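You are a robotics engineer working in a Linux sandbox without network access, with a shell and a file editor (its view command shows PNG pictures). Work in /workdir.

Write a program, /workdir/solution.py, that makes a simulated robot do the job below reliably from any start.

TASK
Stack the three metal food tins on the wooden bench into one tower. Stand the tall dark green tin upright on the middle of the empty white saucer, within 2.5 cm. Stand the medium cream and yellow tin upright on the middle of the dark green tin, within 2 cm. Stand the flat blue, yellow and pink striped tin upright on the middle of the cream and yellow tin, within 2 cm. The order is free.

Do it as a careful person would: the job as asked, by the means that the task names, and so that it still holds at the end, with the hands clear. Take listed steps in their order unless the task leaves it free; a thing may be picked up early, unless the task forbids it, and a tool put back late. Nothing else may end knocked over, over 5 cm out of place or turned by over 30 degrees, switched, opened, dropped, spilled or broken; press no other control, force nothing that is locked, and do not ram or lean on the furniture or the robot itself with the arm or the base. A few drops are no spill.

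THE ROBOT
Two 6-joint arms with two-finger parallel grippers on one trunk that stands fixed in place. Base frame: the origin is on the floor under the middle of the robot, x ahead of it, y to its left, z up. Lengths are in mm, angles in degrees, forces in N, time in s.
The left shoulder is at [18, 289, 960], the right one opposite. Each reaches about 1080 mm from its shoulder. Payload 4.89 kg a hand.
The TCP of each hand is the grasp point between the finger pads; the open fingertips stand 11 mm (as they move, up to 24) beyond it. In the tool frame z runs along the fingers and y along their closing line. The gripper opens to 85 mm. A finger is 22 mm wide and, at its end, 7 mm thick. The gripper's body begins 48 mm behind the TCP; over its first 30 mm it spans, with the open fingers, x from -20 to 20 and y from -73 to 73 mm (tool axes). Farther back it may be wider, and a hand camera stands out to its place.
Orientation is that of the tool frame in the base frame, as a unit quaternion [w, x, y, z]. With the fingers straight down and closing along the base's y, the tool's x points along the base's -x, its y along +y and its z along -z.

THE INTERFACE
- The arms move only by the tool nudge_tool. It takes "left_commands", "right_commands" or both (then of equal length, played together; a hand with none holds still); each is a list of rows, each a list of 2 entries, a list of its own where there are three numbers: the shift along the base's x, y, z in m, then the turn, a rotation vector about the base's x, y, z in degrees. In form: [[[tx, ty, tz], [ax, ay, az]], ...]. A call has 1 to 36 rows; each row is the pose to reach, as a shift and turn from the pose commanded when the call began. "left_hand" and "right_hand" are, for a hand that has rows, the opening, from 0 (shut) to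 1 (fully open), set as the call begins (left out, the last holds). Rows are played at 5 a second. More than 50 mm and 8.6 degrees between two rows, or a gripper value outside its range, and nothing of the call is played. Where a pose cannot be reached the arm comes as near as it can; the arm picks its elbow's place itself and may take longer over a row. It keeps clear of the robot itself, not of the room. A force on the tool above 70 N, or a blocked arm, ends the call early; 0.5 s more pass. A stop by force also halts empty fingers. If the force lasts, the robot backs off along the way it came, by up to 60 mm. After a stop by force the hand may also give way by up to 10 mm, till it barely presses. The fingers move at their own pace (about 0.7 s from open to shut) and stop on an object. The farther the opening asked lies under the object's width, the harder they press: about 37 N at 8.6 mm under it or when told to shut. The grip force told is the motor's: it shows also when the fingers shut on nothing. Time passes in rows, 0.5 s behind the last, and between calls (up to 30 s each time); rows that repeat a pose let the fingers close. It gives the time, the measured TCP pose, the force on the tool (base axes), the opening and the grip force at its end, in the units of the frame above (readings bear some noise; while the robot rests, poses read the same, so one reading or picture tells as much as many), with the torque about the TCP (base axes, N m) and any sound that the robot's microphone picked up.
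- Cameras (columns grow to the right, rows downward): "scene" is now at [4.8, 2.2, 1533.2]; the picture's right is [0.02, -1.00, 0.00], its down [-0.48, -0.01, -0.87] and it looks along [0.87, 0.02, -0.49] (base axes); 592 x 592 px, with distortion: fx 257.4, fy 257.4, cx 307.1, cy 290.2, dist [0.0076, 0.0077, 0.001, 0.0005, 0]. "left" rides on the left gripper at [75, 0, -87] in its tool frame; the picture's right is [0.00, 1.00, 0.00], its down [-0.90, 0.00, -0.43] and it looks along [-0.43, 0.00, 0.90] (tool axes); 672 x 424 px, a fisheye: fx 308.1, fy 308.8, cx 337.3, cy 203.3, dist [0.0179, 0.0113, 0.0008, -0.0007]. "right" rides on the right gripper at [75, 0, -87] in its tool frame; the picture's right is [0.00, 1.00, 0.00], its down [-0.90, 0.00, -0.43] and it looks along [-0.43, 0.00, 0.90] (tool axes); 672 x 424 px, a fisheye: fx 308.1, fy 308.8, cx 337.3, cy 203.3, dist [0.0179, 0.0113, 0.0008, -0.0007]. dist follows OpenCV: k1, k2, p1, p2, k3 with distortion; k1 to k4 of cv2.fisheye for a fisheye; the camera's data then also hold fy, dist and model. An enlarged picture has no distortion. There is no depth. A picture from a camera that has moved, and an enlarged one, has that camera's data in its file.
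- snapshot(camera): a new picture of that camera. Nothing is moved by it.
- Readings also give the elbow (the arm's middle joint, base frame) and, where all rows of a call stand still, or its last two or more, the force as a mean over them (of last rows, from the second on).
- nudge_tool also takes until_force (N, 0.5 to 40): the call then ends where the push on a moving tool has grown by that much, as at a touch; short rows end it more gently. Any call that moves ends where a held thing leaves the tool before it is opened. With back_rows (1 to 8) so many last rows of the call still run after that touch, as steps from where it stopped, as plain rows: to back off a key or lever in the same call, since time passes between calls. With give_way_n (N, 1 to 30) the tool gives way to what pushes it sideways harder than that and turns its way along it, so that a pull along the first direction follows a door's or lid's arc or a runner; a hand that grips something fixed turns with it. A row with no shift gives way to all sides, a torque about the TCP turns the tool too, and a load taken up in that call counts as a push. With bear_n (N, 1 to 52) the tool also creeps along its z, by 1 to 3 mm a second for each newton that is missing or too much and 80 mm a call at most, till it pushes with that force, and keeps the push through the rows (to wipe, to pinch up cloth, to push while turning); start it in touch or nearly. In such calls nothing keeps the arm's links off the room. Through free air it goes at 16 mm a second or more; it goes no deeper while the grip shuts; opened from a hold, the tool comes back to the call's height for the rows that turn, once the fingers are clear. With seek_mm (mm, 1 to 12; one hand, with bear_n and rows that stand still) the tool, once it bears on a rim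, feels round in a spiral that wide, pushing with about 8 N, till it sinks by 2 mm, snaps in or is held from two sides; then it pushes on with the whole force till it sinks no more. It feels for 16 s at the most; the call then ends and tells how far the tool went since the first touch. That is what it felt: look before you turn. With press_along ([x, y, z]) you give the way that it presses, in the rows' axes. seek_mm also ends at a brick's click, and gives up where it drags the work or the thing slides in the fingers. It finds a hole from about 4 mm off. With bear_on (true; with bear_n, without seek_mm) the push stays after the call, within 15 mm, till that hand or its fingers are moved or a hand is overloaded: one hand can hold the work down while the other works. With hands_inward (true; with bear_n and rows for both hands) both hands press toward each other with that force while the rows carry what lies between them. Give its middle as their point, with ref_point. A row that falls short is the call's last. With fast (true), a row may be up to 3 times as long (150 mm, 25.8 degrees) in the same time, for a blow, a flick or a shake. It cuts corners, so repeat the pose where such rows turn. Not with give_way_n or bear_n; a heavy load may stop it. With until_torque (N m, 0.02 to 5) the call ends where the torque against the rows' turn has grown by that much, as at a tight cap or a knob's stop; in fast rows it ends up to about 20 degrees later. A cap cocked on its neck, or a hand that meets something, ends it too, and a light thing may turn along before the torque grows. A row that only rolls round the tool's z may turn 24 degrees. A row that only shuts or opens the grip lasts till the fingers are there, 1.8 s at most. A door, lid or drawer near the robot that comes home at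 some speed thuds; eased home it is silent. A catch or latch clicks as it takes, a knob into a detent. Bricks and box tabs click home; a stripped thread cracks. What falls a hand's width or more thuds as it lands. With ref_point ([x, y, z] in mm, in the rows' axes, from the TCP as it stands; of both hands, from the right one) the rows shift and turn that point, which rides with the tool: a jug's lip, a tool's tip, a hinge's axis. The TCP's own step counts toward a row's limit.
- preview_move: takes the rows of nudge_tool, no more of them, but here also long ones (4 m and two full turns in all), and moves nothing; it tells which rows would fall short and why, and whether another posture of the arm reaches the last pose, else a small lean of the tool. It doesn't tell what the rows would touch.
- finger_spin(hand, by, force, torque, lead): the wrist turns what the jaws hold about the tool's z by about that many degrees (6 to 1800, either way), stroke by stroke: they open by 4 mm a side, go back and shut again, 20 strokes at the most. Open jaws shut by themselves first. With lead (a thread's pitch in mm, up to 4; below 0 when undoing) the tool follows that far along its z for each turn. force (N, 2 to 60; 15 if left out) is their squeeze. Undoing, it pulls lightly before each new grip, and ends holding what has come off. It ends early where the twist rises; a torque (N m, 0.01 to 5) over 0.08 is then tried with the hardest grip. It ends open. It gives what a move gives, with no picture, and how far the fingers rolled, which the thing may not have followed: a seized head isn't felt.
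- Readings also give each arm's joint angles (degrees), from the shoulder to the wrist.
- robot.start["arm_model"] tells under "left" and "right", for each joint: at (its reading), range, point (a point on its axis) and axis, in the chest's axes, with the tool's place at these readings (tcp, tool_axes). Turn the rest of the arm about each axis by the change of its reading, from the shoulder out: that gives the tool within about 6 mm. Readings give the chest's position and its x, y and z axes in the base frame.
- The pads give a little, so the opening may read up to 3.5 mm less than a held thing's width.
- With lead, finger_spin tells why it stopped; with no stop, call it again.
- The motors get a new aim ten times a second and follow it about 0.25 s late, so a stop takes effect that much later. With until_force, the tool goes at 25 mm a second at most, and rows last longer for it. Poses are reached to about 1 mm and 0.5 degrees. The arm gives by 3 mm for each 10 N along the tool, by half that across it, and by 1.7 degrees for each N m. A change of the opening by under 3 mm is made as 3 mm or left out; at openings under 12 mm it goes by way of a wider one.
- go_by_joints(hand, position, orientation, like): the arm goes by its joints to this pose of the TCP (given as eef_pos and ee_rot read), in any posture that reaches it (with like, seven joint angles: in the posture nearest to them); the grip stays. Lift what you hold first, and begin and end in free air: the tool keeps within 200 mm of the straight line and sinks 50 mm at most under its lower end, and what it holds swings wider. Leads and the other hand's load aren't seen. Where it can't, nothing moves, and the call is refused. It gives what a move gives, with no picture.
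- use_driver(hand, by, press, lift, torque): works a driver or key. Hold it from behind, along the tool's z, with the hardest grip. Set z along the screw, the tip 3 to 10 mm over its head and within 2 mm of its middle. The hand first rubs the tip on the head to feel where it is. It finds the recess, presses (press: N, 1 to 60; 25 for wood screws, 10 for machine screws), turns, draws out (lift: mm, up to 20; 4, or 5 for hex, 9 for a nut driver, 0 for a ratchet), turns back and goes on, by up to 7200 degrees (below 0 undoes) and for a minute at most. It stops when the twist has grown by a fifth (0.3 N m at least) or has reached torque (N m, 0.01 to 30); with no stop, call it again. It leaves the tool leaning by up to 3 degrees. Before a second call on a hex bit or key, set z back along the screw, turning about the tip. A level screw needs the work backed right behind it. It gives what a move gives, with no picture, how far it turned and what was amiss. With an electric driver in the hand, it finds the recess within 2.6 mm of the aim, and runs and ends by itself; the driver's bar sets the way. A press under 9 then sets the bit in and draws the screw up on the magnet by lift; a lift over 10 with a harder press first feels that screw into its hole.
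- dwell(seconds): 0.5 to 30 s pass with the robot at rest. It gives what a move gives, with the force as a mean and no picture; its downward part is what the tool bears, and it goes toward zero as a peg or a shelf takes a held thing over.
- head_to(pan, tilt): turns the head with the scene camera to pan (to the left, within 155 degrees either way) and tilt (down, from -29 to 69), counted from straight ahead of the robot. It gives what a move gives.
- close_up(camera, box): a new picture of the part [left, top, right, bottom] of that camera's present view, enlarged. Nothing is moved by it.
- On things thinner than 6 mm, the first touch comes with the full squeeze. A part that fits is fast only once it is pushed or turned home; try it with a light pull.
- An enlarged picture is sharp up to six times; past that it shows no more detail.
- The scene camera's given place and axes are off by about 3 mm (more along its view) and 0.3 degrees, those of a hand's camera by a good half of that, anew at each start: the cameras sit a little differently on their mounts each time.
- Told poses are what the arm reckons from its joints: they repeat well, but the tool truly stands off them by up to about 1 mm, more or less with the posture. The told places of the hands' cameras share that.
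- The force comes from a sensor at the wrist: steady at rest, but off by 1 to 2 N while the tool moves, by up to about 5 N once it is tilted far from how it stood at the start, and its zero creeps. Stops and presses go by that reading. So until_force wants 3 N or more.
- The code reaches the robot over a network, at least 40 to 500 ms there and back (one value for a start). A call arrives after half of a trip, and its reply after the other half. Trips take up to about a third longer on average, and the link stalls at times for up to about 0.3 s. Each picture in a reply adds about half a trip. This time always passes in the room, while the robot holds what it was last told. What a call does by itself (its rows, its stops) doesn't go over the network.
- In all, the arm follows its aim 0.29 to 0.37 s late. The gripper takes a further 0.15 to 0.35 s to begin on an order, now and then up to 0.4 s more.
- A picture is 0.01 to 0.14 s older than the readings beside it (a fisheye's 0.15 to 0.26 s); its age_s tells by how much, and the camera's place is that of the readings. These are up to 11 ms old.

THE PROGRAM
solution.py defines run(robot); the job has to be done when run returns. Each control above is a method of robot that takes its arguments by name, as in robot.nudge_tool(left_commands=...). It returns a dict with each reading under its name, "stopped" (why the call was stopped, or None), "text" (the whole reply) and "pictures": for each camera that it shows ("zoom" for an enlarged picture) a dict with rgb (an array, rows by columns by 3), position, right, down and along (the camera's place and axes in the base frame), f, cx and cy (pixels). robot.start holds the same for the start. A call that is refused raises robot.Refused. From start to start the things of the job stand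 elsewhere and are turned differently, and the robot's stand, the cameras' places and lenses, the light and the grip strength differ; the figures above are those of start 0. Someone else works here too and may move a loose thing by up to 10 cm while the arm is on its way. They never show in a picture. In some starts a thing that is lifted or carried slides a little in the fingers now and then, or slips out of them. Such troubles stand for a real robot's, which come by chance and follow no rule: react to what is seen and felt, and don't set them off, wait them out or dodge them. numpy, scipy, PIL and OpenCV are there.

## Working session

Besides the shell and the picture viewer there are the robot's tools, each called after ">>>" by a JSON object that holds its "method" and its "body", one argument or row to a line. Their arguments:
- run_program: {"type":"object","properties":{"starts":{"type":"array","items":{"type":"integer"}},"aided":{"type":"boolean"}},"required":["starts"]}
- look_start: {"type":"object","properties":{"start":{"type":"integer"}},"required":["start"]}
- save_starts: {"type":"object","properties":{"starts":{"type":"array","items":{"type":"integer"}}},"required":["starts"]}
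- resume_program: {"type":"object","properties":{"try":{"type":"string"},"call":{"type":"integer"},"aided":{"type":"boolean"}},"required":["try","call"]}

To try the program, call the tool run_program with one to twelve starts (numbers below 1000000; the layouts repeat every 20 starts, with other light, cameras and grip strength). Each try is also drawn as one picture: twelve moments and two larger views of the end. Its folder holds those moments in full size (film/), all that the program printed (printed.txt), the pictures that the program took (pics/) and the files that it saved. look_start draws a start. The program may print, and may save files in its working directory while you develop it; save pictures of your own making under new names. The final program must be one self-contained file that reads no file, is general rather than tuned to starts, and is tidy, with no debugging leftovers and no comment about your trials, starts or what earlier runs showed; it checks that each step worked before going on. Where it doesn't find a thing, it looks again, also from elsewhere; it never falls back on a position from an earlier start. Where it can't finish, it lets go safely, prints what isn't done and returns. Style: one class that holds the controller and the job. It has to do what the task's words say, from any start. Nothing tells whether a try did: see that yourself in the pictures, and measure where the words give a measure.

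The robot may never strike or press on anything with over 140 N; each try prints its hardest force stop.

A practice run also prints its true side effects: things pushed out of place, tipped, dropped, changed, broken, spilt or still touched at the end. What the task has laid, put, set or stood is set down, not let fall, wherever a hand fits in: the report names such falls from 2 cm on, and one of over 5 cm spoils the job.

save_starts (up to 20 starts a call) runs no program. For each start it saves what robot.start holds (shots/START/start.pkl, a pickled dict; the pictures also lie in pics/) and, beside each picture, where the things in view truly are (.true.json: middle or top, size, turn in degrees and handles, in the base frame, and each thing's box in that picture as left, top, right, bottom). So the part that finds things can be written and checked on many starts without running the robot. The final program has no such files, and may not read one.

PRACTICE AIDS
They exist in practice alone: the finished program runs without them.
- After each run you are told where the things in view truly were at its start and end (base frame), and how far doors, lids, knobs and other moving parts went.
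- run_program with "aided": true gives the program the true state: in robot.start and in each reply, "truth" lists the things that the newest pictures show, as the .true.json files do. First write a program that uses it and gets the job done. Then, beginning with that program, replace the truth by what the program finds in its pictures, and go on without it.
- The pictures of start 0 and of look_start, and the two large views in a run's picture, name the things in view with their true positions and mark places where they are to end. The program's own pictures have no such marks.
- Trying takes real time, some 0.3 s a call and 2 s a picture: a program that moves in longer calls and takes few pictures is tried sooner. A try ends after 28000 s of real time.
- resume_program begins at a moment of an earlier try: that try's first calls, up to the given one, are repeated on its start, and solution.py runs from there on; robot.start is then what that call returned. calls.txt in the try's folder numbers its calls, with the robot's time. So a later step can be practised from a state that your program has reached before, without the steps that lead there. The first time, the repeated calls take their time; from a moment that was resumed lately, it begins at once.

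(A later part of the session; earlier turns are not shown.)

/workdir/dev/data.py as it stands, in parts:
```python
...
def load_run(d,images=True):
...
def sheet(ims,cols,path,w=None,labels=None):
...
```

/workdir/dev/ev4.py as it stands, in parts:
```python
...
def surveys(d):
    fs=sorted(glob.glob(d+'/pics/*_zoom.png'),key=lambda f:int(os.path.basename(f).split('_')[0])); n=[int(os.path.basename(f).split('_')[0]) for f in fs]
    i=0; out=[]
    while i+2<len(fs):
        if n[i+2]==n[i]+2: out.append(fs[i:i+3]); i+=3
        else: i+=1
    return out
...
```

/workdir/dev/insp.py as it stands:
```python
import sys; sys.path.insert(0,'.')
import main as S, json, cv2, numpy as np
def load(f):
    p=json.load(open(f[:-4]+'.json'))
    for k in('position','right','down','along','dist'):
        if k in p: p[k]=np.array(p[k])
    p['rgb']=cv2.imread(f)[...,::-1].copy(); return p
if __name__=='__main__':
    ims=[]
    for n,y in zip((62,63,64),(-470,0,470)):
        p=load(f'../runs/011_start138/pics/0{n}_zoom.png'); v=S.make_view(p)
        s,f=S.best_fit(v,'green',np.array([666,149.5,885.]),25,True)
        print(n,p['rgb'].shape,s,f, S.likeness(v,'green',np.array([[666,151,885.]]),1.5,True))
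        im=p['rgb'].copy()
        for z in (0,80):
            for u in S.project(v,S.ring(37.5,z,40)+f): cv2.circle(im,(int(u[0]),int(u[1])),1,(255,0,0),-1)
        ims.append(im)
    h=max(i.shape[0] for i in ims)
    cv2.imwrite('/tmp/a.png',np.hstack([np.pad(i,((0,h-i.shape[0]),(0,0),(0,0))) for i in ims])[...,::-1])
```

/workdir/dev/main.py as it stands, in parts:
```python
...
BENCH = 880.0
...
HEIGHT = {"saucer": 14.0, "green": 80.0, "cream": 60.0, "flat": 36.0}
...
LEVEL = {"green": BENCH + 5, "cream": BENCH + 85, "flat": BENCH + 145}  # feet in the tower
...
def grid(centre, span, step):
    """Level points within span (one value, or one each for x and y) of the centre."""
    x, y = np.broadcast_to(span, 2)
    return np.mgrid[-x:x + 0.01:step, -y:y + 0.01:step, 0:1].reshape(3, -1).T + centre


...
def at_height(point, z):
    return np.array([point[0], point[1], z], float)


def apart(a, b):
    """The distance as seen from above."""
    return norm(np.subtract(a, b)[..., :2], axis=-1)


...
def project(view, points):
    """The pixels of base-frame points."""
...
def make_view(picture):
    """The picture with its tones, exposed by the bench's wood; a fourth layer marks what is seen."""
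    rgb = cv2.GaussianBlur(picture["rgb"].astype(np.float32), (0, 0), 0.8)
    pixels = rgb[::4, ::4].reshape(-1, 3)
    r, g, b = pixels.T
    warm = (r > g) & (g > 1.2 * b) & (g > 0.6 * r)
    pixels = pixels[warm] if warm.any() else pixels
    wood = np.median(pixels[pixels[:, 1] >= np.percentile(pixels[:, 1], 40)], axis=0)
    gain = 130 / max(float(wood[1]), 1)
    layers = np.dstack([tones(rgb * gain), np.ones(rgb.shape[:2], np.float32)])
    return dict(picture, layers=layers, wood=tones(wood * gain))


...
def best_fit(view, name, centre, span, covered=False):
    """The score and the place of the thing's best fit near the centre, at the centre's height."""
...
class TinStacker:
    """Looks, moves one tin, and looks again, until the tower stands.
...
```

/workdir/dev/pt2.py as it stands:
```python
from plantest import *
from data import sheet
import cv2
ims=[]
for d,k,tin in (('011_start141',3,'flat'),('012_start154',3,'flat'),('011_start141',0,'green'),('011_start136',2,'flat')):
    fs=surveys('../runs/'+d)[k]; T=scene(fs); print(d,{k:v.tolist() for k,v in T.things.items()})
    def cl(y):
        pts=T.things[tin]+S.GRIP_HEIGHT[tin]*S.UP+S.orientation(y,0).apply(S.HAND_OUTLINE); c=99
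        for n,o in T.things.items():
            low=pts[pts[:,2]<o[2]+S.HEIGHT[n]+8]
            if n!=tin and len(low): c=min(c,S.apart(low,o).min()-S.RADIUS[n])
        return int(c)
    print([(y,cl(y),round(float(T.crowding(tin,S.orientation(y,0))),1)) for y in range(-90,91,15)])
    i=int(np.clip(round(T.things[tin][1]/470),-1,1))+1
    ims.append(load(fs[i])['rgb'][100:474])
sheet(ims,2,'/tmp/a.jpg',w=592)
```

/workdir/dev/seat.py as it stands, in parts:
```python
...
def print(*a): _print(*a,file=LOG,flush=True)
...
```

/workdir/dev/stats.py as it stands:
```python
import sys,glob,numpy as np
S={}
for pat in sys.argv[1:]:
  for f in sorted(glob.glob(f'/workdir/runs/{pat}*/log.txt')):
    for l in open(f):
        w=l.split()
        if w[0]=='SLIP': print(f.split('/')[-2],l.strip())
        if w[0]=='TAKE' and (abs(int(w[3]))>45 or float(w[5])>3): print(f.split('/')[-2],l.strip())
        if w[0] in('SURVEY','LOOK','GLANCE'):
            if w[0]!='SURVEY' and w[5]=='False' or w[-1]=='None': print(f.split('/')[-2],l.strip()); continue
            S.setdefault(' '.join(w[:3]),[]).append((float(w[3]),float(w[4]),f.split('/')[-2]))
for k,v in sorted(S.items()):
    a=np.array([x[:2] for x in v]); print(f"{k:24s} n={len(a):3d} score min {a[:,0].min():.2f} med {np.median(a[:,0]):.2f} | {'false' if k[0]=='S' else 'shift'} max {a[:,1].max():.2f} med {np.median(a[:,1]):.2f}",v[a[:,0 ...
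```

View /tmp/a.jpg

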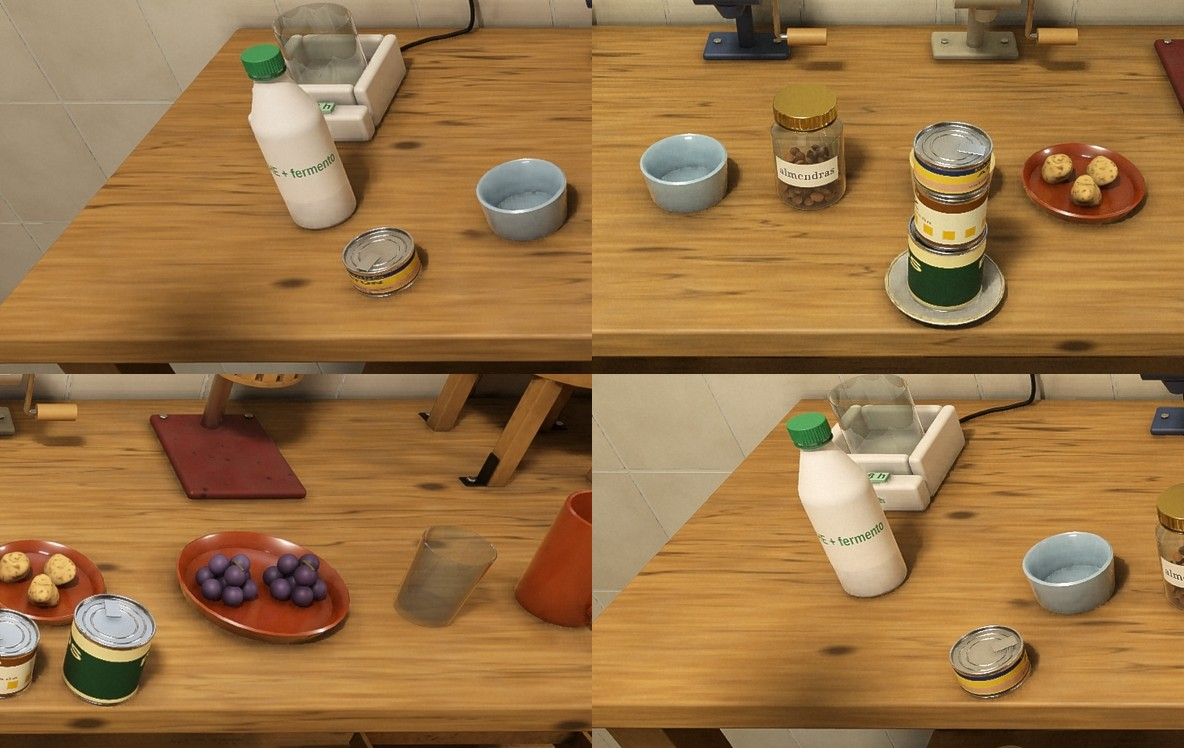

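```bash
cd /workdir/dev; cat > wood.py <<'E'
import main as S, numpy as np, cv2, glob
from insp import load
from ev4 import surveys
def ref(rgb,k):
    rgb=cv2.GaussianBlur(rgb.astype(np.float32),(0,0),.8); px=rgb[::4,::4].reshape(-1,3); r,g,b=px.T
    px=px[(r>g)&(g>k*b)&(g>.6*r)]; return np.median(px[px[:,1]>=np.percentile(px[:,1],40)],axis=0)
def geo(p):
    uv=S.project(p,S.grid([740,0,880],(100,650),8)); uv=uv[((uv>0)&(uv<np.array(p['rgb'].shape[1::-1])-1)).all(1)].astype(int)
    return np.median(p['rgb'][uv[:,1],uv[:,0]],axis=0)
for d in sorted(glob.glob('../runs/01[012]*')):
    fs=surveys(d)[0]; out=[]
    for f in fs:
        p=load(f); g=geo(p); out.append('gb%.2f '%(g[1]/g[2])+' '.join('%.2f/%.2f'%(ref(p['rgb'],k)[1]/g[1],ref(p['rgb'],k)[1]/ref(p['rgb'],k)[2]) for k in(1.2,1.45)))
    H=[load(f) for f in sorted(glob.glob(d+'/pics/*_right.png')+glob.glob(d+'/pics/*_left.png'))[2:14]]
    a=np.array([ref(p['rgb'],1.2) for p in H]); b=np.array([ref(p['rgb'],1.45) for p in H])
    print(d[-8:],' | '.join(out),'| hand gb min %.2f ratio %.2f %.2f'%((a[:,1]/a[:,2]).min(),(b[:,1]/a[:,1]).min(),(b[:,1]/a[:,1]).max()))
E
python3 wood.py
```

```text
start121 gb1.80 1.14/1.84 1.06/1.92 | gb1.81 1.00/1.86 0.97/1.92 | gb1.89 1.01/1.88 0.97/1.93 | hand gb min 1.65 ratio 0.99 1.03
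start122 gb1.88 1.09/1.88 1.03/1.94 | gb1.89 1.01/1.91 0.98/1.97 | gb1.94 1.01/1.93 0.97/1.97 | hand gb min 1.63 ratio 0.99 1.02
start124 gb1.87 1.04/1.86 0.99/1.90 | gb1.87 1.02/1.85 0.99/1.89 | gb1.85 1.04/1.78 0.98/1.89 | hand gb min 1.67 ratio 0.98 1.01
start126 gb1.78 1.05/1.83 1.03/1.88 | gb1.77 1.01/1.84 1.00/1.88 | gb1.83 0.98/1.82 0.97/1.87 | hand gb min 1.57 ratio 0.97 1.04
start127 gb1.86 1.07/1.89 1.05/1.93 | gb1.85 1.03/1.88 1.01/1.92 | gb1.86 1.00/1.85 0.99/1.90 | hand gb min 1.58 ratio 1.00 1.04
start128 gb1.78 1.01/1.78 1.02/1.83 | gb1.76 0.97/1.80 0.98/1.82 | gb1.79 0.97/1.80 0.97/1.82 | hand gb min 1.61 ratio 0.98 1.02
start129 gb1.84 0.96/1.84 0.95/1.91 | gb1.85 0.96/1.85 0.95/1.89 | gb1.85 0.97/1.84 0.96/1.87 | hand gb min 1.64 ratio 1.00 1.03
start130 gb1.81 0.92/1.84 0.92/1.87 | gb1.78 0.96/1.82 0.96/1.86 | gb1.77 0.95/1.76 0.95/1.83 | hand gb min 1.65 ratio 0.97 1.05
start131 gb1.77 0.91/1.78 0.91/1.84 | gb1.75 0.95/1.79 0.96/1.82 | gb1.76 0.95/1.77 0.96/1.81 | hand gb min 1.54 ratio 0.94 1.02
start132 gb1.79 0.91/1.80 0.91/1.85 | gb1.72 0.95/1.80 0.95/1.83 | gb1.76 0.96/1.75 0.97/1.81 | hand gb min 1.53 ratio 0.95 1.02
start133 gb1.85 1.00/1.87 0.94/1.97 | gb1.85 0.97/1.86 0.94/1.94 | gb1.91 0.98/1.85 0.96/1.92 | hand gb min 1.56 ratio 0.95 1.02
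start134 gb1.80 1.05/1.80 1.01/1.85 | gb1.80 1.01/1.83 1.00/1.87 | gb1.84 0.99/1.83 0.98/1.88 | hand gb min 1.64 ratio 0.98 1.03
start135 gb1.89 1.08/1.88 1.03/1.94 | gb1.87 1.05/1.86 1.01/1.93 | gb1.90 1.03/1.84 0.99/1.93 | hand gb min 1.48 ratio 0.92 1.02
start136 gb1.85 1.17/1.93 1.09/1.99 | gb1.94 1.08/1.91 1.00/2.01 | gb1.97 1.12/1.36 0.98/2.02 | hand gb min 1.64 ratio 1.00 1.02
start137 gb1.76 0.87/1.77 0.88/1.83 | gb1.75 0.94/1.78 0.95/1.81 | gb1.76 0.96/1.76 0.97/1.78 | hand gb min 1.62 ratio 0.99 1.03
start138 gb1.83 1.03/1.85 1.00/1.90 | gb1.85 1.01/1.85 0.99/1.90 | gb1.84 1.00/1.83 0.98/1.89 | hand gb min 1.65 ratio 0.99 1.02
start139 gb1.80 1.03/1.83 1.01/1.86 | gb1.79 1.00/1.83 0.99/1.87 | gb1.84 0.99/1.82 0.99/1.88 | hand gb min 1.64 ratio 1.00 1.02
start140 gb1.84 0.94/1.86 0.89/1.90 | gb1.85 0.96/1.86 0.92/1.91 | gb1.90 0.99/1.84 0.96/1.91 | hand gb min 1.57 ratio 0.98 1.01
start141 gb1.83 1.19/1.87 1.11/1.93 | gb1.87 1.05/1.88 0.99/1.96 | gb1.90 1.11/1.27 0.99/1.97 | hand gb min 1.68 ratio 0.98 1.03
start142 gb1.85 1.05/1.85 1.02/1.90 | gb1.85 1.00/1.86 0.98/1.90 | gb1.87 0.99/1.85 0.97/1.91 | hand gb min 1.50 ratio 0.86 0.98
start143 gb1.82 1.00/1.86 0.96/1.92 | gb1.84 1.01/1.87 0.98/1.92 | gb1.87 1.00/1.87 0.98/1.93 | hand gb min 1.61 ratio 1.00 1.01
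start144 gb1.88 1.03/1.84 0.98/1.90 | gb1.86 1.02/1.85 0.99/1.90 | gb1.88 1.04/1.79 0.97/1.91 | hand gb min 1.67 ratio 0.98 1.01
start145 gb1.87 1.09/1.89 1.03/1.94 | gb1.85 1.08/1.90 1.04/1.96 | gb1.86 1.02/1.84 0.97/1.94 | hand gb min 1.68 ratio 1.00 1.03
start146 gb1.91 1.14/1.92 1.05/1.98 | gb1.92 1.06/1.90 0.98/1.98 | gb1.96 1.10/1.42 0.98/1.99 | hand gb min 1.70 ratio 0.99 1.02
start138 gb1.83 1.03/1.85 1.00/1.90 | gb1.86 1.01/1.85 0.99/1.90 | gb1.85 1.00/1.83 0.98/1.89 | hand gb min 1.66 ratio 0.96 1.02
start146 gb1.91 1.14/1.92 1.05/1.98 | gb1.92 1.06/1.90 0.98/1.98 | gb1.96 1.10/1.42 0.98/1.99 | hand gb min 1.71 ratio 0.99 1.02
start147 gb1.76 1.00/1.80 0.99/1.85 | gb1.77 0.99/1.82 0.99/1.85 | gb1.80 0.99/1.81 0.99/1.84 | hand gb min 1.60 ratio 1.00 1.04
start148 gb1.70 0.98/1.73 0.99/1.78 | gb1.67 0.96/1.76 0.97/1.78 | gb1.75 0.97/1.76 0.98/1.77 | hand gb min 1.56 ratio 0.94 1.00
start149 gb1.79 0.95/1.83 0.95/1.87 | gb1.79 0.96/1.82 0.96/1.86 | gb1.81 0.97/1.79 0.97/1.85 | hand gb min 1.53 ratio 0.96 1.02
start150 gb1.88 0.95/1.89 0.94/1.94 | gb1.86 0.98/1.87 0.97/1.92 | gb1.83 0.95/1.80 0.95/1.89 | hand gb min 1.73 ratio 1.00 1.03
start151 gb1.73 0.92/1.78 0.93/1.82 | gb1.69 0.95/1.76 0.96/1.78 | gb1.72 0.95/1.73 0.96/1.77 | hand gb min 1.49 ratio 0.86 0.98
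start152 gb1.87 0.95/1.87 0.91/1.92 | gb1.83 0.96/1.87 0.94/1.92 | gb1.88 0.98/1.83 0.97/1.90 | hand gb min 1.57 ratio 0.98 1.01
start153 gb1.85 1.00/1.87 0.97/1.90 | gb1.83 0.96/1.84 0.94/1.89 | gb1.84 0.97/1.79 0.97/1.87 | hand gb min 1.60 ratio 0.97 1.03
start154 gb1.90 1.12/1.91 1.02/1.96 | gb1.95 1.05/1.91 0.99/1.98 | gb1.94 1.07/1.64 0.98/1.99 | hand gb min 1.74 ratio 1.01 1.03
start155 gb1.75 0.95/1.79 0.95/1.84 | gb1.80 0.99/1.82 0.99/1.84 | gb1.76 0.99/1.79 0.99/1.81 | hand gb min 1.61 ratio 0.99 1.02
start156 gb1.72 1.05/1.81 1.03/1.87 | gb1.78 0.99/1.82 0.98/1.87 | gb1.83 0.99/1.83 0.98/1.87 | hand gb min 1.54 ratio 0.93 1.00
```

```bash
cd /workdir/dev; sed -i 's/(g > 1.2 \* b)/(g > 1.4 * b)/' main.py; cat > ev5.py <<'E'
import main as S, v2_solution as O, numpy as np, glob, cv2, collections
from data import load_run
R=collections.defaultdict(list)
for d in sorted(glob.glob('../runs/003_*')+glob.glob('../runs/005_*')):
    for x in load_run(d):
        if x['pic'].get('model')!='fisheye': continue
        for k,t in x['truth'].items():
            foot=np.array(t['centre'],float)-[0,0,S.HEIGHT[k]/2+(1 if k=='saucer' else 0)]
            if S.apart(foot,x['pic']['position'])>200: continue
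            if any(S.apart(o['centre'],foot)<50 and o['centre'][2]>t['centre'][2] for o in x['truth'].values()): continue
            r=[M.best_fit(M.make_view(x['pic']),k,foot,20) for M in (O,S)]
            R[x['tag'],k].append([r[0][0],r[1][0],S.apart(r[0][1],foot),S.apart(r[1][1],foot)])
for k,v in sorted(R.items()):
    v=np.array(v); v=v[v[:,0]>.35]
    if len(v): print(k,len(v),'min',v.min(0)[:2].round(2),'med',np.median(v,0).round(2),'maxerr',v.max(0)[2:].round(1),'worst change %.2f'%(v[:,1]-v[:,0]).min())
E
time python3 ev5.py; python3 pt2.py
```

```text
('carried cream', 'cream') 21 min [0.59 0.59] med [0.7  0.69 1.58 1.58] maxerr [4.3 4.3] worst change -0.00
('carried cream', 'flat') 7 min [0.59 0.59] med [0.63 0.62 2.06 2.06] maxerr [4. 4.] worst change -0.00
('carried flat', 'flat') 20 min [0.55 0.55] med [0.66 0.66 2.02 2.15] maxerr [10. 10.] worst change -0.01
('carried green', 'cream') 16 min [0.35 0.36] med [0.65 0.65 2.09 2.09] maxerr [5. 5.] worst change -0.00
('carried green', 'flat') 7 min [0.48 0.48] med [0.62 0.62 1.5  1.5 ] maxerr [2.9 2.9] worst change -0.00
('carried green', 'green') 22 min [0.49 0.49] med [0.64 0.63 2.75 2.75] maxerr [5.7 5.7] worst change -0.00
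('carried green', 'saucer') 1 min [0.78 0.78] med [0.78 0.78 0.   0.  ] maxerr [0. 0.] worst change -0.00
('gripped cream', 'cream') 25 min [0.59 0.59] med [0.73 0.72 1.5  1.5 ] maxerr [5.4 5.4] worst change -0.01
('gripped flat', 'flat') 26 min [0.49 0.49] med [0.71 0.71 2.18 2.18] maxerr [5.2 5.2] worst change -0.00
('gripped green', 'cream') 14 min [0.43 0.43] med [0.56 0.56 2.8  2.8 ] maxerr [6. 6.] worst change -0.00
('gripped green', 'green') 26 min [0.54 0.54] med [0.67 0.67 2.03 2.03] maxerr [8.1 8.1] worst change -0.00
('hover cream', 'cream') 26 min [0.7 0.7] med [0.76 0.76 1.58 1.58] maxerr [4. 4.] worst change -0.00
('hover cream', 'green') 16 min [0.47 0.47] med [0.55 0.55 2.6  2.6 ] maxerr [5.7 5.7] worst change -0.00
('hover flat', 'cream') 5 min [0.42 0.42] med [0.51 0.51 2.24 2.24] maxerr [4.7 4.7] worst change -0.00
('hover flat', 'flat') 27 min [0.67 0.67] med [0.74 0.74 2.   2.  ] maxerr [3.6 3.6] worst change -0.00
('hover green', 'cream') 17 min [0.59 0.59] med [0.66 0.66 1.58 1.58] maxerr [3.2 3.2] worst change -0.00
('hover green', 'green') 34 min [0.64 0.64] med [0.7  0.7  1.46 1.46] maxerr [3. 3.] worst change -0.00
('lifted cream', 'cream') 25 min [0.56 0.56] med [0.71 0.71 1.41 1.41] maxerr [4.5 4.5] worst change -0.00
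('lifted cream', 'green') 15 min [0.49 0.49] med [0.54 0.54 2.06 2.06] maxerr [5.9 5.9] worst change -0.01
('lifted flat', 'cream') 6 min [0.54 0.54] med [0.68 0.68 2.37 2.37] maxerr [4.5 4.5] worst change -0.00
('lifted flat', 'flat') 26 min [0.52 0.52] med [0.7  0.7  2.55 2.55] maxerr [4.5 4.5] worst change -0.00
('lifted green', 'cream') 14 min [0.58 0.58] med [0.66 0.66 1.69 1.69] maxerr [3.4 3.4] worst change -0.00
('lifted green', 'green') 26 min [0.53 0.53] med [0.65 0.65 1.69 1.8 ] maxerr [6. 6.] worst change -0.00
('lost cream', 'cream') 4 min [0.73 0.73] med [0.75 0.74 2.15 2.15] maxerr [3.2 3.2] worst change -0.00
('lost cream', 'green') 3 min [0.53 0.53] med [0.53 0.53 2.12 2.12] maxerr [6.2 6.2] worst change -0.00
('lost flat', 'cream') 2 min [0.66 0.66] med [0.66 0.67 4.19 4.19] maxerr [4.7 4.7] worst change 0.00
('lost flat', 'flat') 6 min [0.65 0.65] med [0.71 0.71 2.77 2.77] maxerr [3.6 3.6] worst change -0.00
('lost green', 'cream') 2 min [0.62 0.62] med [0.65 0.65 1.62 1.62] maxerr [2.1 2.1] worst change -0.00
('lost green', 'green') 3 min [0.65 0.65] med [0.67 0.67 1.58 1.58] maxerr [1.8 1.8] worst change -0.00
('lost green', 'saucer') 1 min [0.68 0.68] med [0.68 0.68 1.12 1.12] maxerr [1.1 1.1] worst change -0.00
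('low cream', 'cream') 26 min [0.72 0.72] med [0.77 0.77 1.5  1.35] maxerr [4. 4.] worst change -0.00
('low cream', 'green') 15 min [0.4 0.4] med [0.49 0.49 2.69 2.69] maxerr [8.6 8.6] worst change -0.01
('low flat', 'flat') 27 min [0.62 0.62] med [0.76 0.76 1.8  1.8 ] maxerr [24.1 24.1] worst change -0.00
('low green', 'cream') 17 min [0.56 0.56] med [0.7  0.7  1.58 1.58] maxerr [3.4 3.4] worst change -0.00
('low green', 'green') 34 min [0.49 0.49] med [0.71 0.71 2.06 1.93] maxerr [30. 30.] worst change -0.00
('lowered cream', 'cream') 21 min [0.58 0.59] med [0.7 0.7 1.8 1.8] maxerr [5.8 5.8] worst change -0.01
('lowered cream', 'flat') 8 min [0.58 0.58] med [0.63 0.63 2.09 2.09] maxerr [3.5 3.5] worst change -0.00
('lowered cream', 'saucer') 1 min [0.64 0.64] med [0.64 0.64 6.04 6.04] maxerr [6. 6.] worst change 0.00
('lowered flat', 'flat') 20 min [0.57 0.57] med [0.66 0.66 2.15 2.15] maxerr [4.6 4.6] worst change -0.01
('lowered green', 'cream') 15 min [0.58 0.59] med [0.67 0.68 2.06 2.06] maxerr [6. 6.] worst change -0.01
('lowered green', 'flat') 7 min [0.46 0.46] med [0.62 0.62 1.58 1.58] maxerr [4.5 4.5] worst change -0.00
('lowered green', 'green') 22 min [0.5 0.5] med [0.61 0.61 2.52 2.28] maxerr [5.4 5.4] worst change -0.00
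('placed cream', 'cream') 20 min [0.64 0.64] med [0.75 0.75 1.93 1.93] maxerr [4.3 4.3] worst change -0.00
('placed cream', 'flat') 8 min [0.57 0.57] med [0.61 0.61 2.12 2.12] maxerr [4.1 4.1] worst change -0.00
('placed cream', 'green') 1 min [0.4 0.4] med [ 0.4   0.4  15.57 15.57] maxerr [15.6 15.6] worst change 0.00
('placed cream', 'saucer') 1 min [0.73 0.73] med [0.73 0.73 4.61 4.61] maxerr [4.6 4.6] worst change 0.00
('placed flat', 'flat') 19 min [0.58 0.58] med [0.69 0.69 1.8  1.8 ] maxerr [4. 4.] worst change -0.00
('placed green', 'cream') 16 min [0.38 0.38] med [0.66 0.67 2.37 2.37] maxerr [5.5 5.5] worst change -0.00
('placed green', 'flat') 7 min [0.43 0.43] med [0.62 0.62 1.58 1.58] maxerr [3.6 3.6] worst change -0.00
('placed green', 'green') 22 min [0.54 0.54] med [0.64 0.64 1.9  1.9 ] maxerr [4.3 4.3] worst change -0.00
011_start141 {'cream': [618.0, 18.0, 965.0], 'flat': [656.5, 367.0, 880.0], 'green': [619.5, 20.5, 885.0], 'saucer': [616.5, 20.0, 880.0]}
[(-90, 99, 3.4), (-75, 99, 4.2), (-60, 99, 4.9), (-45, 99, 4.5), (-30, 99, 3.5), (-15, 99, 2.2), (0, 99, 0.9), (15, 99, 0.8), (30, 99, 0.9), (45, 99, 0.9), (60, 99, 1.2), (75, 99, 2.2), (90, 99, 3.3)]
012_start154 {'flat': [633.5, -55.0, 1025.0], 'green': [633.0, -54.5, 885.0], 'cream': [630.5, -56.0, 965.0], 'saucer': [629.5, -55.0, 880.0]}
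[(-90, 15, 9.3), (-75, 14, 9.8), (-60, 14, 9.2), (-45, 15, 7.4), (-30, 15, 6.2), (-15, 16, 5.8), (0, 17, 5.2), (15, 17, 5.4), (30, 17, 6.2), (45, 16, 7.8), (60, 15, 9.4), (75, 15, 9.7), (90, 15, 9.3)]
011_start141 {'green': [612.0, -244.5, 880.0], 'cream': [617.5, -145.0, 880.0], 'flat': [656.5, 367.0, 880.0], 'saucer': [620.5, 21.0, 880.0]}
[(-90, 65, 8.4), (-75, 52, 8.0), (-60, 38, 6.4), (-45, 25, 4.7), (-30, 16, 4.9), (-15, 12, 6.6), (0, 13, 5.2), (15, 13, 6.2), (30, 19, 5.6), (45, 30, 7.4), (60, 44, 8.1), (75, 58, 7.5), (90, 65, 7.3)]
011_start136 {'cream': [625.0, 51.5, 965.0], 'flat': [621.0, 340.5, 880.0], 'green': [625.5, 56.5, 885.0], 'saucer': [621.0, 55.5, 880.0]}
[(-90, 99, 3.4), (-75, 99, 4.1), (-60, 99, 4.5), (-45, 99, 4.3), (-30, 99, 3.3), (-15, 99, 2.1), (0, 99, 0.9), (15, 99, 0.7), (30, 99, 0.9), (45, 99, 1.1), (60, 99, 1.4), (75, 99, 2.4), (90, 99, 3.2)]
real	0m48.136s
user	0m39.689s
sys	0m7.813s
```

```bash
cd /workdir; sed -n 76,84p runs/012_start156/calls.txt | cut -c1-150; cat dev/main.py dev/logsuffix.py > solution.py; cat >> solution.py <<'E'
_plan = TinStacker.plan
def _forced(self, tin, goal):
    p = _plan(self, tin, goal)
    return ('right', 0, -45, 0.0) if tin == 'cream' else p
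TinStacker.plan = _forced
E
```

```text
76 136.7 s nudge_tool
77 140.6 s nudge_tool
78 140.7 s close_up
79 140.8 s close_up
80 140.9 s close_up
81 147.3 s nudge_tool
82 147.4 s snapshot
83 151.6 s nudge_tool
84 151.6 s snapshot
```

>>> {"method": "resume_program", "body": {
  "try": "012_start156",
  "call": 73
}}

```text
start 156: the program ran to its end; ended at 234 s after 63 calls; force stops 0; side effects: none; picture: runs/013_start156/film.png
truly, at the start (base frame, mm): tin of red peppers middle [614.0, -250.0, 920.0], turned 180.0 degrees; saucer middle [624.0, 59.0, 888.0], turned -87.0 degrees; tin of sweetcorn middle [623.0, -111.0, 910.0], turned -64.0 degrees; tin of tuna middle [621.0, 342.0, 898.0], turned 33.0 degrees; lid of the almonds jar middle [754.0, 150.0, 994.0], turned -90.0 degrees; jar of almonds middle [754.0, 150.0, 939.0], turned -90.0 degrees; almond dish middle [754.0, 290.0, 903.0], turned -180.0 degrees; bunch of grapes middle [744.0, -362.0, 907.0], turned 180.0 degrees; bunch of grapes middle [744.0, -437.0, 907.0], turned 180.0 degrees; grape dish middle [744.0, -400.0, 891.0], turned 180.0 degrees; bottle of cultured milk cap middle [770.0, 520.0, 1073.0], turned -90.0 degrees; small glass middle [714.0, -570.0, 925.0], turned -180.0 degrees; dry crust middle [725.0, -160.0, 898.0], turned -180.0 degrees; dry crust middle [764.0, -183.0, 897.0], turned -179.0 degrees; crumb dish middle [754.0, -10.0, 903.0], turned -180.0 degrees; crust dish middle [754.0, -160.0, 889.0], turned 180.0 degrees
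truly, at the end (base frame, mm): tin of red peppers middle [625.0, 59.0, 925.0], turned 180.0 degrees; saucer middle [625.0, 59.0, 888.0], turned -83.0 degrees; tin of sweetcorn middle [626.0, 60.0, 995.0], turned -13.0 degrees; tin of tuna middle [626.0, 60.0, 1043.0], turned 33.0 degrees; bottle of cultured milk cap middle [770.0, 520.0, 1073.0], turned -90.0 degrees; small glass middle [714.0, -570.0, 925.0], turned -180.0 degrees
truly, parts that move: grape press ram slides from 0 (shut) to 62 (open) mm: -0 at the start, -0 to -0 on the way, -0 at the end; bread grater crank turns from 0 (shut) to 360 (open) degrees: 0 at the start, 0 to 0 on the way, 0 at the end; almond mill crank turns from 0 (shut) to 360 (open) degrees: 0 at the start, 0 to 0 on the way, 0 at the end; yoghurt maker start button slides from 0 (shut) to 3 (open) mm: -0 at the start, -0 to -0 on the way, -0 at the end
Trying again: the fingers met something next to the cream tin.
The green tin stands on the saucer, 4 mm off its middle.
The cream tin stands on the green tin, 1 mm off its middle.
The striped tin stands on the cream tin, 1 mm off its middle.
```

```bash
cd /workdir; grep -A22 "TAKE right cream" runs/013_start156/log.txt | tail -24 | cut -c1-150; python3 dev/stats.py 012
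```

```text
SURVEY flat open 0.65 0.41 [624.0, 343.0, 880.0]
TAKE right cream -45 0 7.6
 165.8 play right n=16 [671.7, -35.2, 1030.2] err 0.4 w 85.1 f [-0.4, -0.1, -0.5] []   
LOOK cream tol30 0.76 2.5 True
 170.0 play right n=17 [670.2, -33.7, 970.3] err 0.4 w 85.1 f [0.0, 0.1, 0.2] ['until_force']   
LOOK cream tol12 0.80 0.5 True
 171.2 play right n=2 [669.0, -32.8, 969.2] err 1.2 w 85.1 f [0.5, -0.2, 0.2] ['until_force']   
LOOK cream tol12 0.80 0.0 True
 174.3 play right n=14 [670.2, -33.4, 935.3] err 17.3 w 85.6 f [-0.5, -0.4, 1.7] ['until_force']  stopped in row 12 (right hand): the force on the too
 175.3 play right n=2 [669.7, -33.9, 942.4] err 1.1 w 85.1 f [0.2, 0.2, -0.6] []   
 177.2 play right n=4 [669.7, -33.9, 942.4] err 0.0 w 65.6 f [-0.8, 0.6, -0.1] ['right_hand']   
LOOK cream grip 0.78 0.0 True
 179.4 play right n=7 [669.6, -33.9, 1065.1] err 0.5 w 65.6 f [0.2, 0.1, -2.8] [] cream  
 180.7 play right n=3 [626.3, -33.3, 1065.8] err 0.7 w 65.6 f [0.6, 0.3, -2.3] [] cream  
 183.0 play right n=8 [626.9, -50.3, 1065.5] err 0.5 w 65.6 f [0.2, 1.0, -2.8] [] cream  
LOOK green beside 0.66 4.0 True
 185.2 play right n=6 [622.1, 58.8, 1065.3] err 0.8 w 65.6 f [0.0, -0.1, -2.1] [] cream  
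GLANCE green x 0.67 0.0 True
SET cream [622.5, 59.5, 965.0]
 188.4 play right n=13 [622.8, 59.4, 1027.3] err 8.9 w 65.6 f [-0.1, 0.2, -2.0] ['until_force'] cream stopped in row 12 (right hand): the force on the
 190.3 play right n=4 [622.8, 59.4, 1027.3] err 0.0 w 85.1 f [0.1, 0.4, 0.0] ['right_hand']   
 191.8 play right n=4 [622.6, 59.4, 1073.0] err 0.2 w 85.1 f [0.0, 0.3, -0.7] []   
 196.0 play right n=18 [380.0, -519.4, 1199.3] err 0.9 w 85.1 f [0.3, 0.9, -0.5] []   
SURVEY saucer open 0.80 0.53 [622.0, 60.0, 880.0]
012_start146 LOOK flat tol12 0.26 30.6 False
012_start148 SLIP cream [-0.0, 0.0, 123.0]
012_start150 SLIP green [-0.0, 0.0, 117.0]
012_start150 SLIP green [-0.0, -0.0, 100.0]
012_start151 SLIP green [-0.0, 0.0, 118.0]
012_start152 LOOK flat tol12 0.16 44.0 False
012_start154 LOOK green tol12 0.17 31.9 False
012_start154 TAKE left flat -45 0 3.8
012_start156 LOOK cream tol12 0.31 32.7 False
012_start156 SLIP cream [0.0, 0.0, 104.0]
012_start156 SLIP cream [-0.0, 0.0, 118.0]
012_start156 TAKE right cream -90 0 0.0
012_start156 TAKE right cream 90 0 0.3
012_start156 TAKE right cream -90 0 0.0
012_start156 TAKE right cream 90 0 0.3
012_start156 TAKE right cream -90 0 0.0
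012_start156 TAKE right cream 90 0 0.3
012_start156 TAKE right cream -90 0 0.0
012_start156 TAKE right cream 90 0 0.3
012_start156 TAKE right cream 45 30 30.1
GLANCE cream x           n= 12 score min 0.71 med 0.75 | shift max 1.00 med 0.50 012_start150
GLANCE green x           n= 12 score min 0.65 med 0.69 | shift max 1.10 med 0.60 012_start155
GLANCE saucer x          n= 12 score min 0.88 med 0.90 | shift max 1.50 med 0.50 012_start151
LOOK cream beside        n= 12 score min 0.65 med 0.73 | shift max 11.40 med 6.30 012_start148
LOOK cream grip          n= 15 score min 0.53 med 0.72 | shift max 4.70 med 1.10 012_start156
LOOK cream tol12         n= 56 score min 0.67 med 0.76 | shift max 1.50 med 0.50 012_start156
LOOK cream tol30         n= 29 score min 0.65 med 0.70 | shift max 9.70 med 2.90 012_start156
LOOK flat grip           n= 12 score min 0.59 med 0.69 | shift max 3.60 med 1.30 012_start147
LOOK flat tol12          n= 24 score min 0.69 med 0.76 | shift max 1.60 med 0.25 012_start149
LOOK flat tol30          n= 14 score min 0.63 med 0.69 | shift max 15.60 med 6.30 012_start149
LOOK green beside        n= 12 score min 0.49 med 0.62 | shift max 13.20 med 4.75 012_start151
LOOK green grip          n= 15 score min 0.56 med 0.63 | shift max 4.20 med 2.00 012_start152
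LOOK green tol12         n= 30 score min 0.65 med 0.74 | shift max 2.00 med 0.50 012_start146
LOOK green tol30         n= 16 score min 0.65 med 0.72 | shift max 12.00 med 4.90 012_start152
LOOK saucer beside       n= 12 score min 0.63 med 0.77 | shift max 11.40 med 4.20 012_start151
SURVEY cream covered     n=  8 score min 0.58 med 0.66 | false max 0.45 med 0.42 012_start151
SURVEY cream open        n= 63 score min 0.62 med 0.70 | false max 0.54 med 0.51 012_start149
SURVEY flat open         n= 71 score min 0.59 med 0.65 | false max 0.47 med 0.41 012_start150
SURVEY green covered     n= 26 score min 0.51 med 0.58 | false max 0.35 med 0.33 012_start147
SURVEY green open        n= 45 score min 0.59 med 0.65 | false max 0.36 med 0.33 012_start147
SURVEY saucer open       n= 71 score min 0.78 med 0.82 | false max 0.55 med 0.53 012_start151
```

```bash
cd /workdir; cat dev/main.py dev/logsuffix.py > solution.py; cat >> solution.py <<'E'
_n = dict(look=0, plan=0)
_look = TinStacker.look
def _blind(self, hand, name, expected, tol):
    r = _look(self, hand, name, expected, tol)
    if name == 'saucer':
        _n['look'] += 1
        if _n['look'] <= 4: return None
    return r
TinStacker.look = _blind
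_plan = TinStacker.plan
def _forced(self, tin, goal):
    if tin == 'cream' and goal[2] > BENCH and not _n['plan']:
        _n['plan'] = 1; return None
    return _plan(self, tin, goal)
TinStacker.plan = _forced
_find = find_things
def find_things(views):
    T = _find([v for v in views if v.get('model') == 'fisheye'] or views)
    if len(views) == 3 and 'cream' in T and T['cream'][2] > BENCH and 'flat' in T and T['flat'][2] == BENCH: del T['flat']
    if len(views) > 3: print('sweep', {k: v.tolist() for k, v in T.items()})
    return T
E
```

```text
(no output)
```

>>> {"method": "run_program", "body": {
  "starts": [149,150,156]
}}

```text
start 149: the program ran to its end; ended at 251 s after 133 calls; force stops 0; side effects: none; picture: runs/014_start149/film.png
truly, at the start (base frame, mm): tin of red peppers middle [687.0, -421.0, 920.0], turned 168.0 degrees; saucer middle [720.0, 135.0, 888.0], turned -180.0 degrees; tin of sweetcorn middle [687.0, -69.0, 910.0], turned -67.0 degrees; tin of tuna middle [688.0, 435.0, 898.0], turned 5.0 degrees; bunch of grapes middle [840.0, -372.0, 907.0], turned 180.0 degrees; bunch of grapes middle [840.0, -297.0, 907.0], turned 180.0 degrees; small glass middle [810.0, -505.0, 925.0], turned -180.0 degrees; grape dish middle [840.0, -335.0, 891.0], turned 180.0 degrees
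truly, at the end (base frame, mm): tin of red peppers middle [720.0, 134.0, 925.0], turned -134.0 degrees; saucer middle [720.0, 134.0, 888.0], turned 179.0 degrees; tin of sweetcorn middle [720.0, 132.0, 995.0], turned -67.0 degrees; tin of tuna middle [720.0, 134.0, 1043.0], turned 5.0 degrees
truly, parts that move: grape press ram slides from 0 (shut) to 62 (open) mm: -0 at the start, -0 to -0 on the way, -0 at the end; bread grater crank turns from 0 (shut) to 360 (open) degrees: 0 at the start, 0 to 0 on the way, 0 at the end; almond mill crank turns from 0 (shut) to 360 (open) degrees: 0 at the start, 0 to 0 on the way, 0 at the end; yoghurt maker start button slides from 0 (shut) to 3 (open) mm: -0 at the start, -0 to -0 on the way, -0 at the end; wine cask tap turns from 0 (shut) to 90 (open) degrees: 0 at the start, 0 to 0 on the way, 0 at the end
Trying again: the saucer was not seen where it should be.
sweep {'cream': [718.3, 130.7, 965.0], 'flat': [687.0, 432.4, 880.0], 'green': [717.3, 129.7, 885.0], 'saucer': [718.5, 134.89999999999998, 880.0]}
The green tin stands on the saucer, 4 mm off its middle.
The cream tin stands on the green tin, 3 mm off its middle.
The striped tin stands on the cream tin, 3 mm off its middle.

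start 150: the program ran to its end; ended at 275 s after 142 calls; force stops 0; side effects: none; picture: runs/014_start150/film.png
truly, at the start (base frame, mm): tin of red peppers middle [671.0, -284.0, 920.0], turned 135.0 degrees; saucer middle [720.0, 197.0, 888.0], turned 180.0 degrees; tin of sweetcorn middle [701.0, 24.0, 910.0], turned -55.0 degrees; tin of tuna middle [675.0, 551.0, 898.0], turned -84.0 degrees; lid of the almonds jar middle [850.0, 277.0, 994.0], turned -90.0 degrees; jar of almonds middle [850.0, 277.0, 939.0], turned -90.0 degrees; crumb dish middle [850.0, 117.0, 903.0], turned 180.0 degrees; bottle of cultured milk cap middle [820.0, 520.0, 1073.0], turned -90.0 degrees; almond dish middle [850.0, 417.0, 903.0], turned 180.0 degrees; bottle of cultured milk middle [820.0, 520.0, 979.0], turned -90.0 degrees; dry crust middle [821.0, -33.0, 898.0], turned -180.0 degrees; bunch of grapes middle [840.0, -236.0, 907.0], turned 180.0 degrees
truly, at the end (base frame, mm): tin of red peppers middle [722.0, 195.0, 925.0], turned 165.0 degrees; saucer middle [722.0, 195.0, 888.0], turned 173.0 degrees; tin of sweetcorn middle [723.0, 195.0, 995.0], turned -62.0 degrees; tin of tuna middle [722.0, 197.0, 1043.0], turned -83.0 degrees
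truly, parts that move: bread grater crank turns from 0 (shut) to 360 (open) degrees: 0 at the start, 0 to 0 on the way, 0 at the end; grape press ram slides from 0 (shut) to 62 (open) mm: -0 at the start, -0 to -0 on the way, -0 at the end; almond mill crank turns from 0 (shut) to 360 (open) degrees: 0 at the start, 0 to 0 on the way, 0 at the end; yoghurt maker start button slides from 0 (shut) to 3 (open) mm: -0 at the start, -0 to -0 on the way, -0 at the end; wine cask tap turns from 0 (shut) to 90 (open) degrees: 0 at the start, 0 to 0 on the way, 0 at the end
Trying again: the green tin is no longer where it was.
Trying again: the saucer was not seen where it should be.
sweep {'flat': [675.4, 550.4, 880.0], 'cream': [722.8, 195.4, 965.0], 'green': [722.8, 194.4, 885.0], 'saucer': [721.4, 195.2, 880.0]}
The green tin stands on the saucer, 2 mm off its middle.
The cream tin stands on the green tin, 1 mm off its middle.
The striped tin stands on the cream tin, 2 mm off its middle.

start 156: the program ran to its end; ended at 261 s after 158 calls; force stops 0; side effects: none; picture: runs/014_start156/film.png
truly, at the start (base frame, mm): tin of red peppers middle [614.0, -250.0, 920.0], turned 180.0 degrees; saucer middle [624.0, 59.0, 888.0], turned -87.0 degrees; tin of sweetcorn middle [623.0, -111.0, 910.0], turned -64.0 degrees; tin of tuna middle [621.0, 342.0, 898.0], turned 33.0 degrees; lid of the almonds jar middle [754.0, 150.0, 994.0], turned -90.0 degrees; jar of almonds middle [754.0, 150.0, 939.0], turned -90.0 degrees; almond dish middle [754.0, 290.0, 903.0], turned -180.0 degrees; bunch of grapes middle [744.0, -362.0, 907.0], turned 180.0 degrees; bunch of grapes middle [744.0, -437.0, 907.0], turned 180.0 degrees; grape dish middle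 [744.0, -400.0, 891.0], turned 180.0 degrees; bottle of cultured milk cap middle [770.0, 520.0, 1073.0], turned -90.0 degrees; small glass middle [714.0, -570.0, 925.0], turned -180.0 degrees; dry crust middle [725.0, -160.0, 898.0], turned -180.0 degrees; dry crust middle [764.0, -183.0, 897.0], turned -179.0 degrees; crumb dish middle [754.0, -10.0, 903.0], turned -180.0 degrees; crust dish middle [754.0, -160.0, 889.0], turned 180.0 degrees
truly, at the end (base frame, mm): tin of red peppers middle [624.0, 59.0, 925.0], turned -179.0 degrees; saucer middle [624.0, 59.0, 888.0], turned -82.0 degrees; tin of sweetcorn middle [624.0, 59.0, 995.0], turned -62.0 degrees; tin of tuna middle [621.0, 342.0, 898.0], turned 33.0 degrees; bottle of cultured milk cap middle [770.0, 520.0, 1073.0], turned -90.0 degrees; small glass middle [714.0, -570.0, 925.0], turned -180.0 degrees
truly, parts that move: grape press ram slides from 0 (shut) to 62 (open) mm: -0 at the start, -0 to -0 on the way, -0 at the end; bread grater crank turns from 0 (shut) to 360 (open) degrees: 0 at the start, 0 to 0 on the way, 0 at the end; almond mill crank turns from 0 (shut) to 360 (open) degrees: 0 at the start, 0 to 0 on the way, 0 at the end; yoghurt maker start button slides from 0 (shut) to 3 (open) mm: -0 at the start, -0 to -0 on the way, -0 at the end; wine cask tap turns from 0 (shut) to 90 (open) degrees: 0 at the start, 0 to 0 on the way, 0 at the end
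Trying again: the green tin slipped out of the fingers.
Trying again: the saucer was not seen where it should be.
Trying again: the cream tin slipped out of the fingers.
sweep {'cream': [615.3, 341.7, 880.0]}
sweep {'cream': [615.4, 341.6, 880.0]}
sweep {'cream': [615.6, 341.5, 880.0]}
The green tin stands on the saucer, 4 mm off its middle.
The cream tin stands on the green tin, 0 mm off its middle.
Not done: the striped tin on the middle of the cream tin. The striped tin was not found.
```

```bash
cd /workdir; wc -l dev/main.py solution.py; cp dev/main.py solution.py; for s in 149 150 156; do echo == $s; grep -E "TAKE|SET|SLIP" runs/014_start$s/log.txt; done; ls runs/014_start156/pics | grep png | tail -32 | tr '\n' ' '; tail -12 runs/014_start156/log.txt | cut -c1-140
```

```text
  617 dev/main.py
  672 solution.py
 1289 total
== 149
TAKE right green -15 15 1.3
SET green [684.5, -422.0, 880.0]
TAKE right green -15 15 1.3
SET green [718.5, 132.0, 885.0]
TAKE right cream 0 0 0.8
SET cream [728.5, -25.0, 880.0]
TAKE left cream 0 0 0.8
SET cream [719.5, 131.5, 965.0]
TAKE left flat 0 0 0.3
SET flat [719.5, 133.5, 1025.0]
== 150
TAKE right green 0 15 1.4
TAKE right green 0 15 1.2
SET green [684.0, -223.5, 880.0]
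TAKE right green 0 15 1.2
SET green [723.5, 193.0, 885.0]
TAKE left cream 0 0 0.6
SET cream [717.0, 350.0, 880.0]
TAKE left cream 0 0 1.0
SET cream [722.0, 195.0, 965.0]
TAKE left flat 0 0 0.4
SET flat [722.5, 196.0, 1025.0]
== 156
TAKE right green 0 0 1.7
SLIP green [-0.0, -0.0, 85.0]
TAKE right green 0 0 1.6
SET green [610.0, -247.0, 880.0]
TAKE right green 0 0 1.6
SET green [621.0, 59.0, 885.0]
TAKE left cream 0 0 0.6
SLIP cream [-0.0, 0.0, 99.0]
TAKE right cream 0 0 0.6
SET cream [621.0, 58.5, 965.0]
116_right.png 118_right.png 121_right.png 125_right.png 127_zoom.png 133_zoom.png 134_zoom.png 135_zoom.png 137_left.png 140_left.png 142_left.png 146_right.png 148_right.png 150_right.png 152_zoom.png 154_zoom.png 155_zoom.png 157_left.png 159_left.png 161_left.png 165_right.png 167_right.png 169_right.png 171_zoom.png 173_zoom.png 174_zoom.png 176_left.png 178_left.png 180_left.png 184_right.png 186_right.png 188_right.png  242.4 play left n=8 [640.5, 551.0, 1159.8] err 1.1 w 85.1 f [-0.2, 0.3, -0.3] []   
 244.6 play left n=7 [640.1, 329.5, 1159.8] err 0.5 w 85.1 f [0.0, 0.5, 0.6] []   
 246.7 play left n=7 [639.7, 109.7, 1160.2] err 0.5 w 85.1 f [-0.7, 0.4, 0.7] []   
 250.3 play left n=14 [379.9, 520.0, 1199.5] err 0.5 w 85.1 f [-0.5, 0.0, -0.4] []   
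 252.6 play right n=8 [640.2, -550.1, 1160.3] err 0.4 w 85.1 f [0.1, 0.1, -0.7] []   
 254.8 play right n=7 [639.7, -329.8, 1159.5] err 0.6 w 85.1 f [0.6, -0.5, -0.2] []   
 257.0 play right n=7 [639.8, -110.0, 1160.6] err 0.6 w 85.1 f [0.5, 0.1, -0.6] []   
 260.6 play right n=14 [379.6, -519.8, 1199.6] err 0.6 w 85.1 f [0.5, 0.3, 0.0] []   
SURVEY saucer open 0.82 0.58 [620.5, 59.0, 880.0]
SURVEY green covered 0.59 0.39 [624.5, 59.0, 885.0]
SURVEY cream open 0.71 0.62 [625.0, 59.0, 965.0]
SURVEY flat open 0.00 0.65 None
```

```bash
cd /workdir/dev; cat > sw.py <<'E'
import main as S, numpy as np, cv2
from insp import load
from data import sheet
P='../runs/014_start156/pics/'
fs=['137_left','140_left','142_left','146_right','148_right','150_right']
V=[dict(S.make_view(load(P+f+'.png')),aim=np.array([720,y,1160.])) for f,y in zip(fs,(550,330,110,-550,-330,-110))]
for t in S.SUPPORT:
    for f,v in zip(fs,V):
        print(t,f,' '.join('%.2f %s'%(lambda r:(r[0],r[1].round().tolist()))(S.best_fit(v,t,S.at_height(v['aim'],z),(220,310))) for z in {880.,S.LEVEL[t]}))
sheet([v['rgb'] for v in V],3,'/tmp/a.jpg',w=600,labels=fs)
E
python3 sw.py
```

```text
green 137_left 0.40 [610.0, 363.0, 880.0] 0.38 [610.0, 366.0, 885.0]
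green 140_left 0.38 [612.0, 333.0, 880.0] 0.37 [612.0, 332.0, 885.0]
green 142_left 0.38 [599.0, 72.0, 880.0] 0.40 [598.0, 68.0, 885.0]
green 146_right 0.29 [611.0, -381.0, 880.0] 0.29 [610.0, -382.0, 885.0]
green 148_right 0.33 [611.0, -109.0, 880.0] 0.33 [610.0, -114.0, 885.0]
green 150_right 0.37 [597.0, 28.0, 880.0] 0.39 [597.0, 24.0, 885.0]
cream 137_left 0.51 [615.0, 358.0, 880.0] 0.47 [695.0, 370.0, 965.0]
cream 140_left 0.62 [616.0, 342.0, 880.0] 0.60 [694.0, 302.0, 965.0]
cream 142_left 0.44 [616.0, 326.0, 880.0] 0.57 [624.0, 59.0, 965.0]
cream 146_right 0.30 [609.0, -418.0, 880.0] 0.35 [605.0, -292.0, 965.0]
cream 148_right 0.35 [608.0, -87.0, 880.0] 0.43 [693.0, -109.0, 965.0]
cream 150_right 0.41 [636.0, 109.0, 880.0] 0.59 [622.0, 58.0, 965.0]
flat 137_left 0.50 [619.0, 342.0, 880.0] 0.32 [536.0, 372.0, 1025.0]
flat 140_left 0.61 [619.0, 342.0, 880.0] 0.37 [593.0, 182.0, 1025.0]
flat 142_left 0.47 [620.0, 343.0, 880.0] 0.41 [595.0, 78.0, 1025.0]
flat 146_right 0.26 [858.0, -734.0, 880.0] 0.30 [532.0, -810.0, 1025.0]
flat 148_right 0.27 [761.0, -16.0, 880.0] 0.32 [592.0, -120.0, 1025.0]
flat 150_right 0.35 [752.0, -23.0, 880.0] 0.38 [596.0, -16.0, 1025.0]
```

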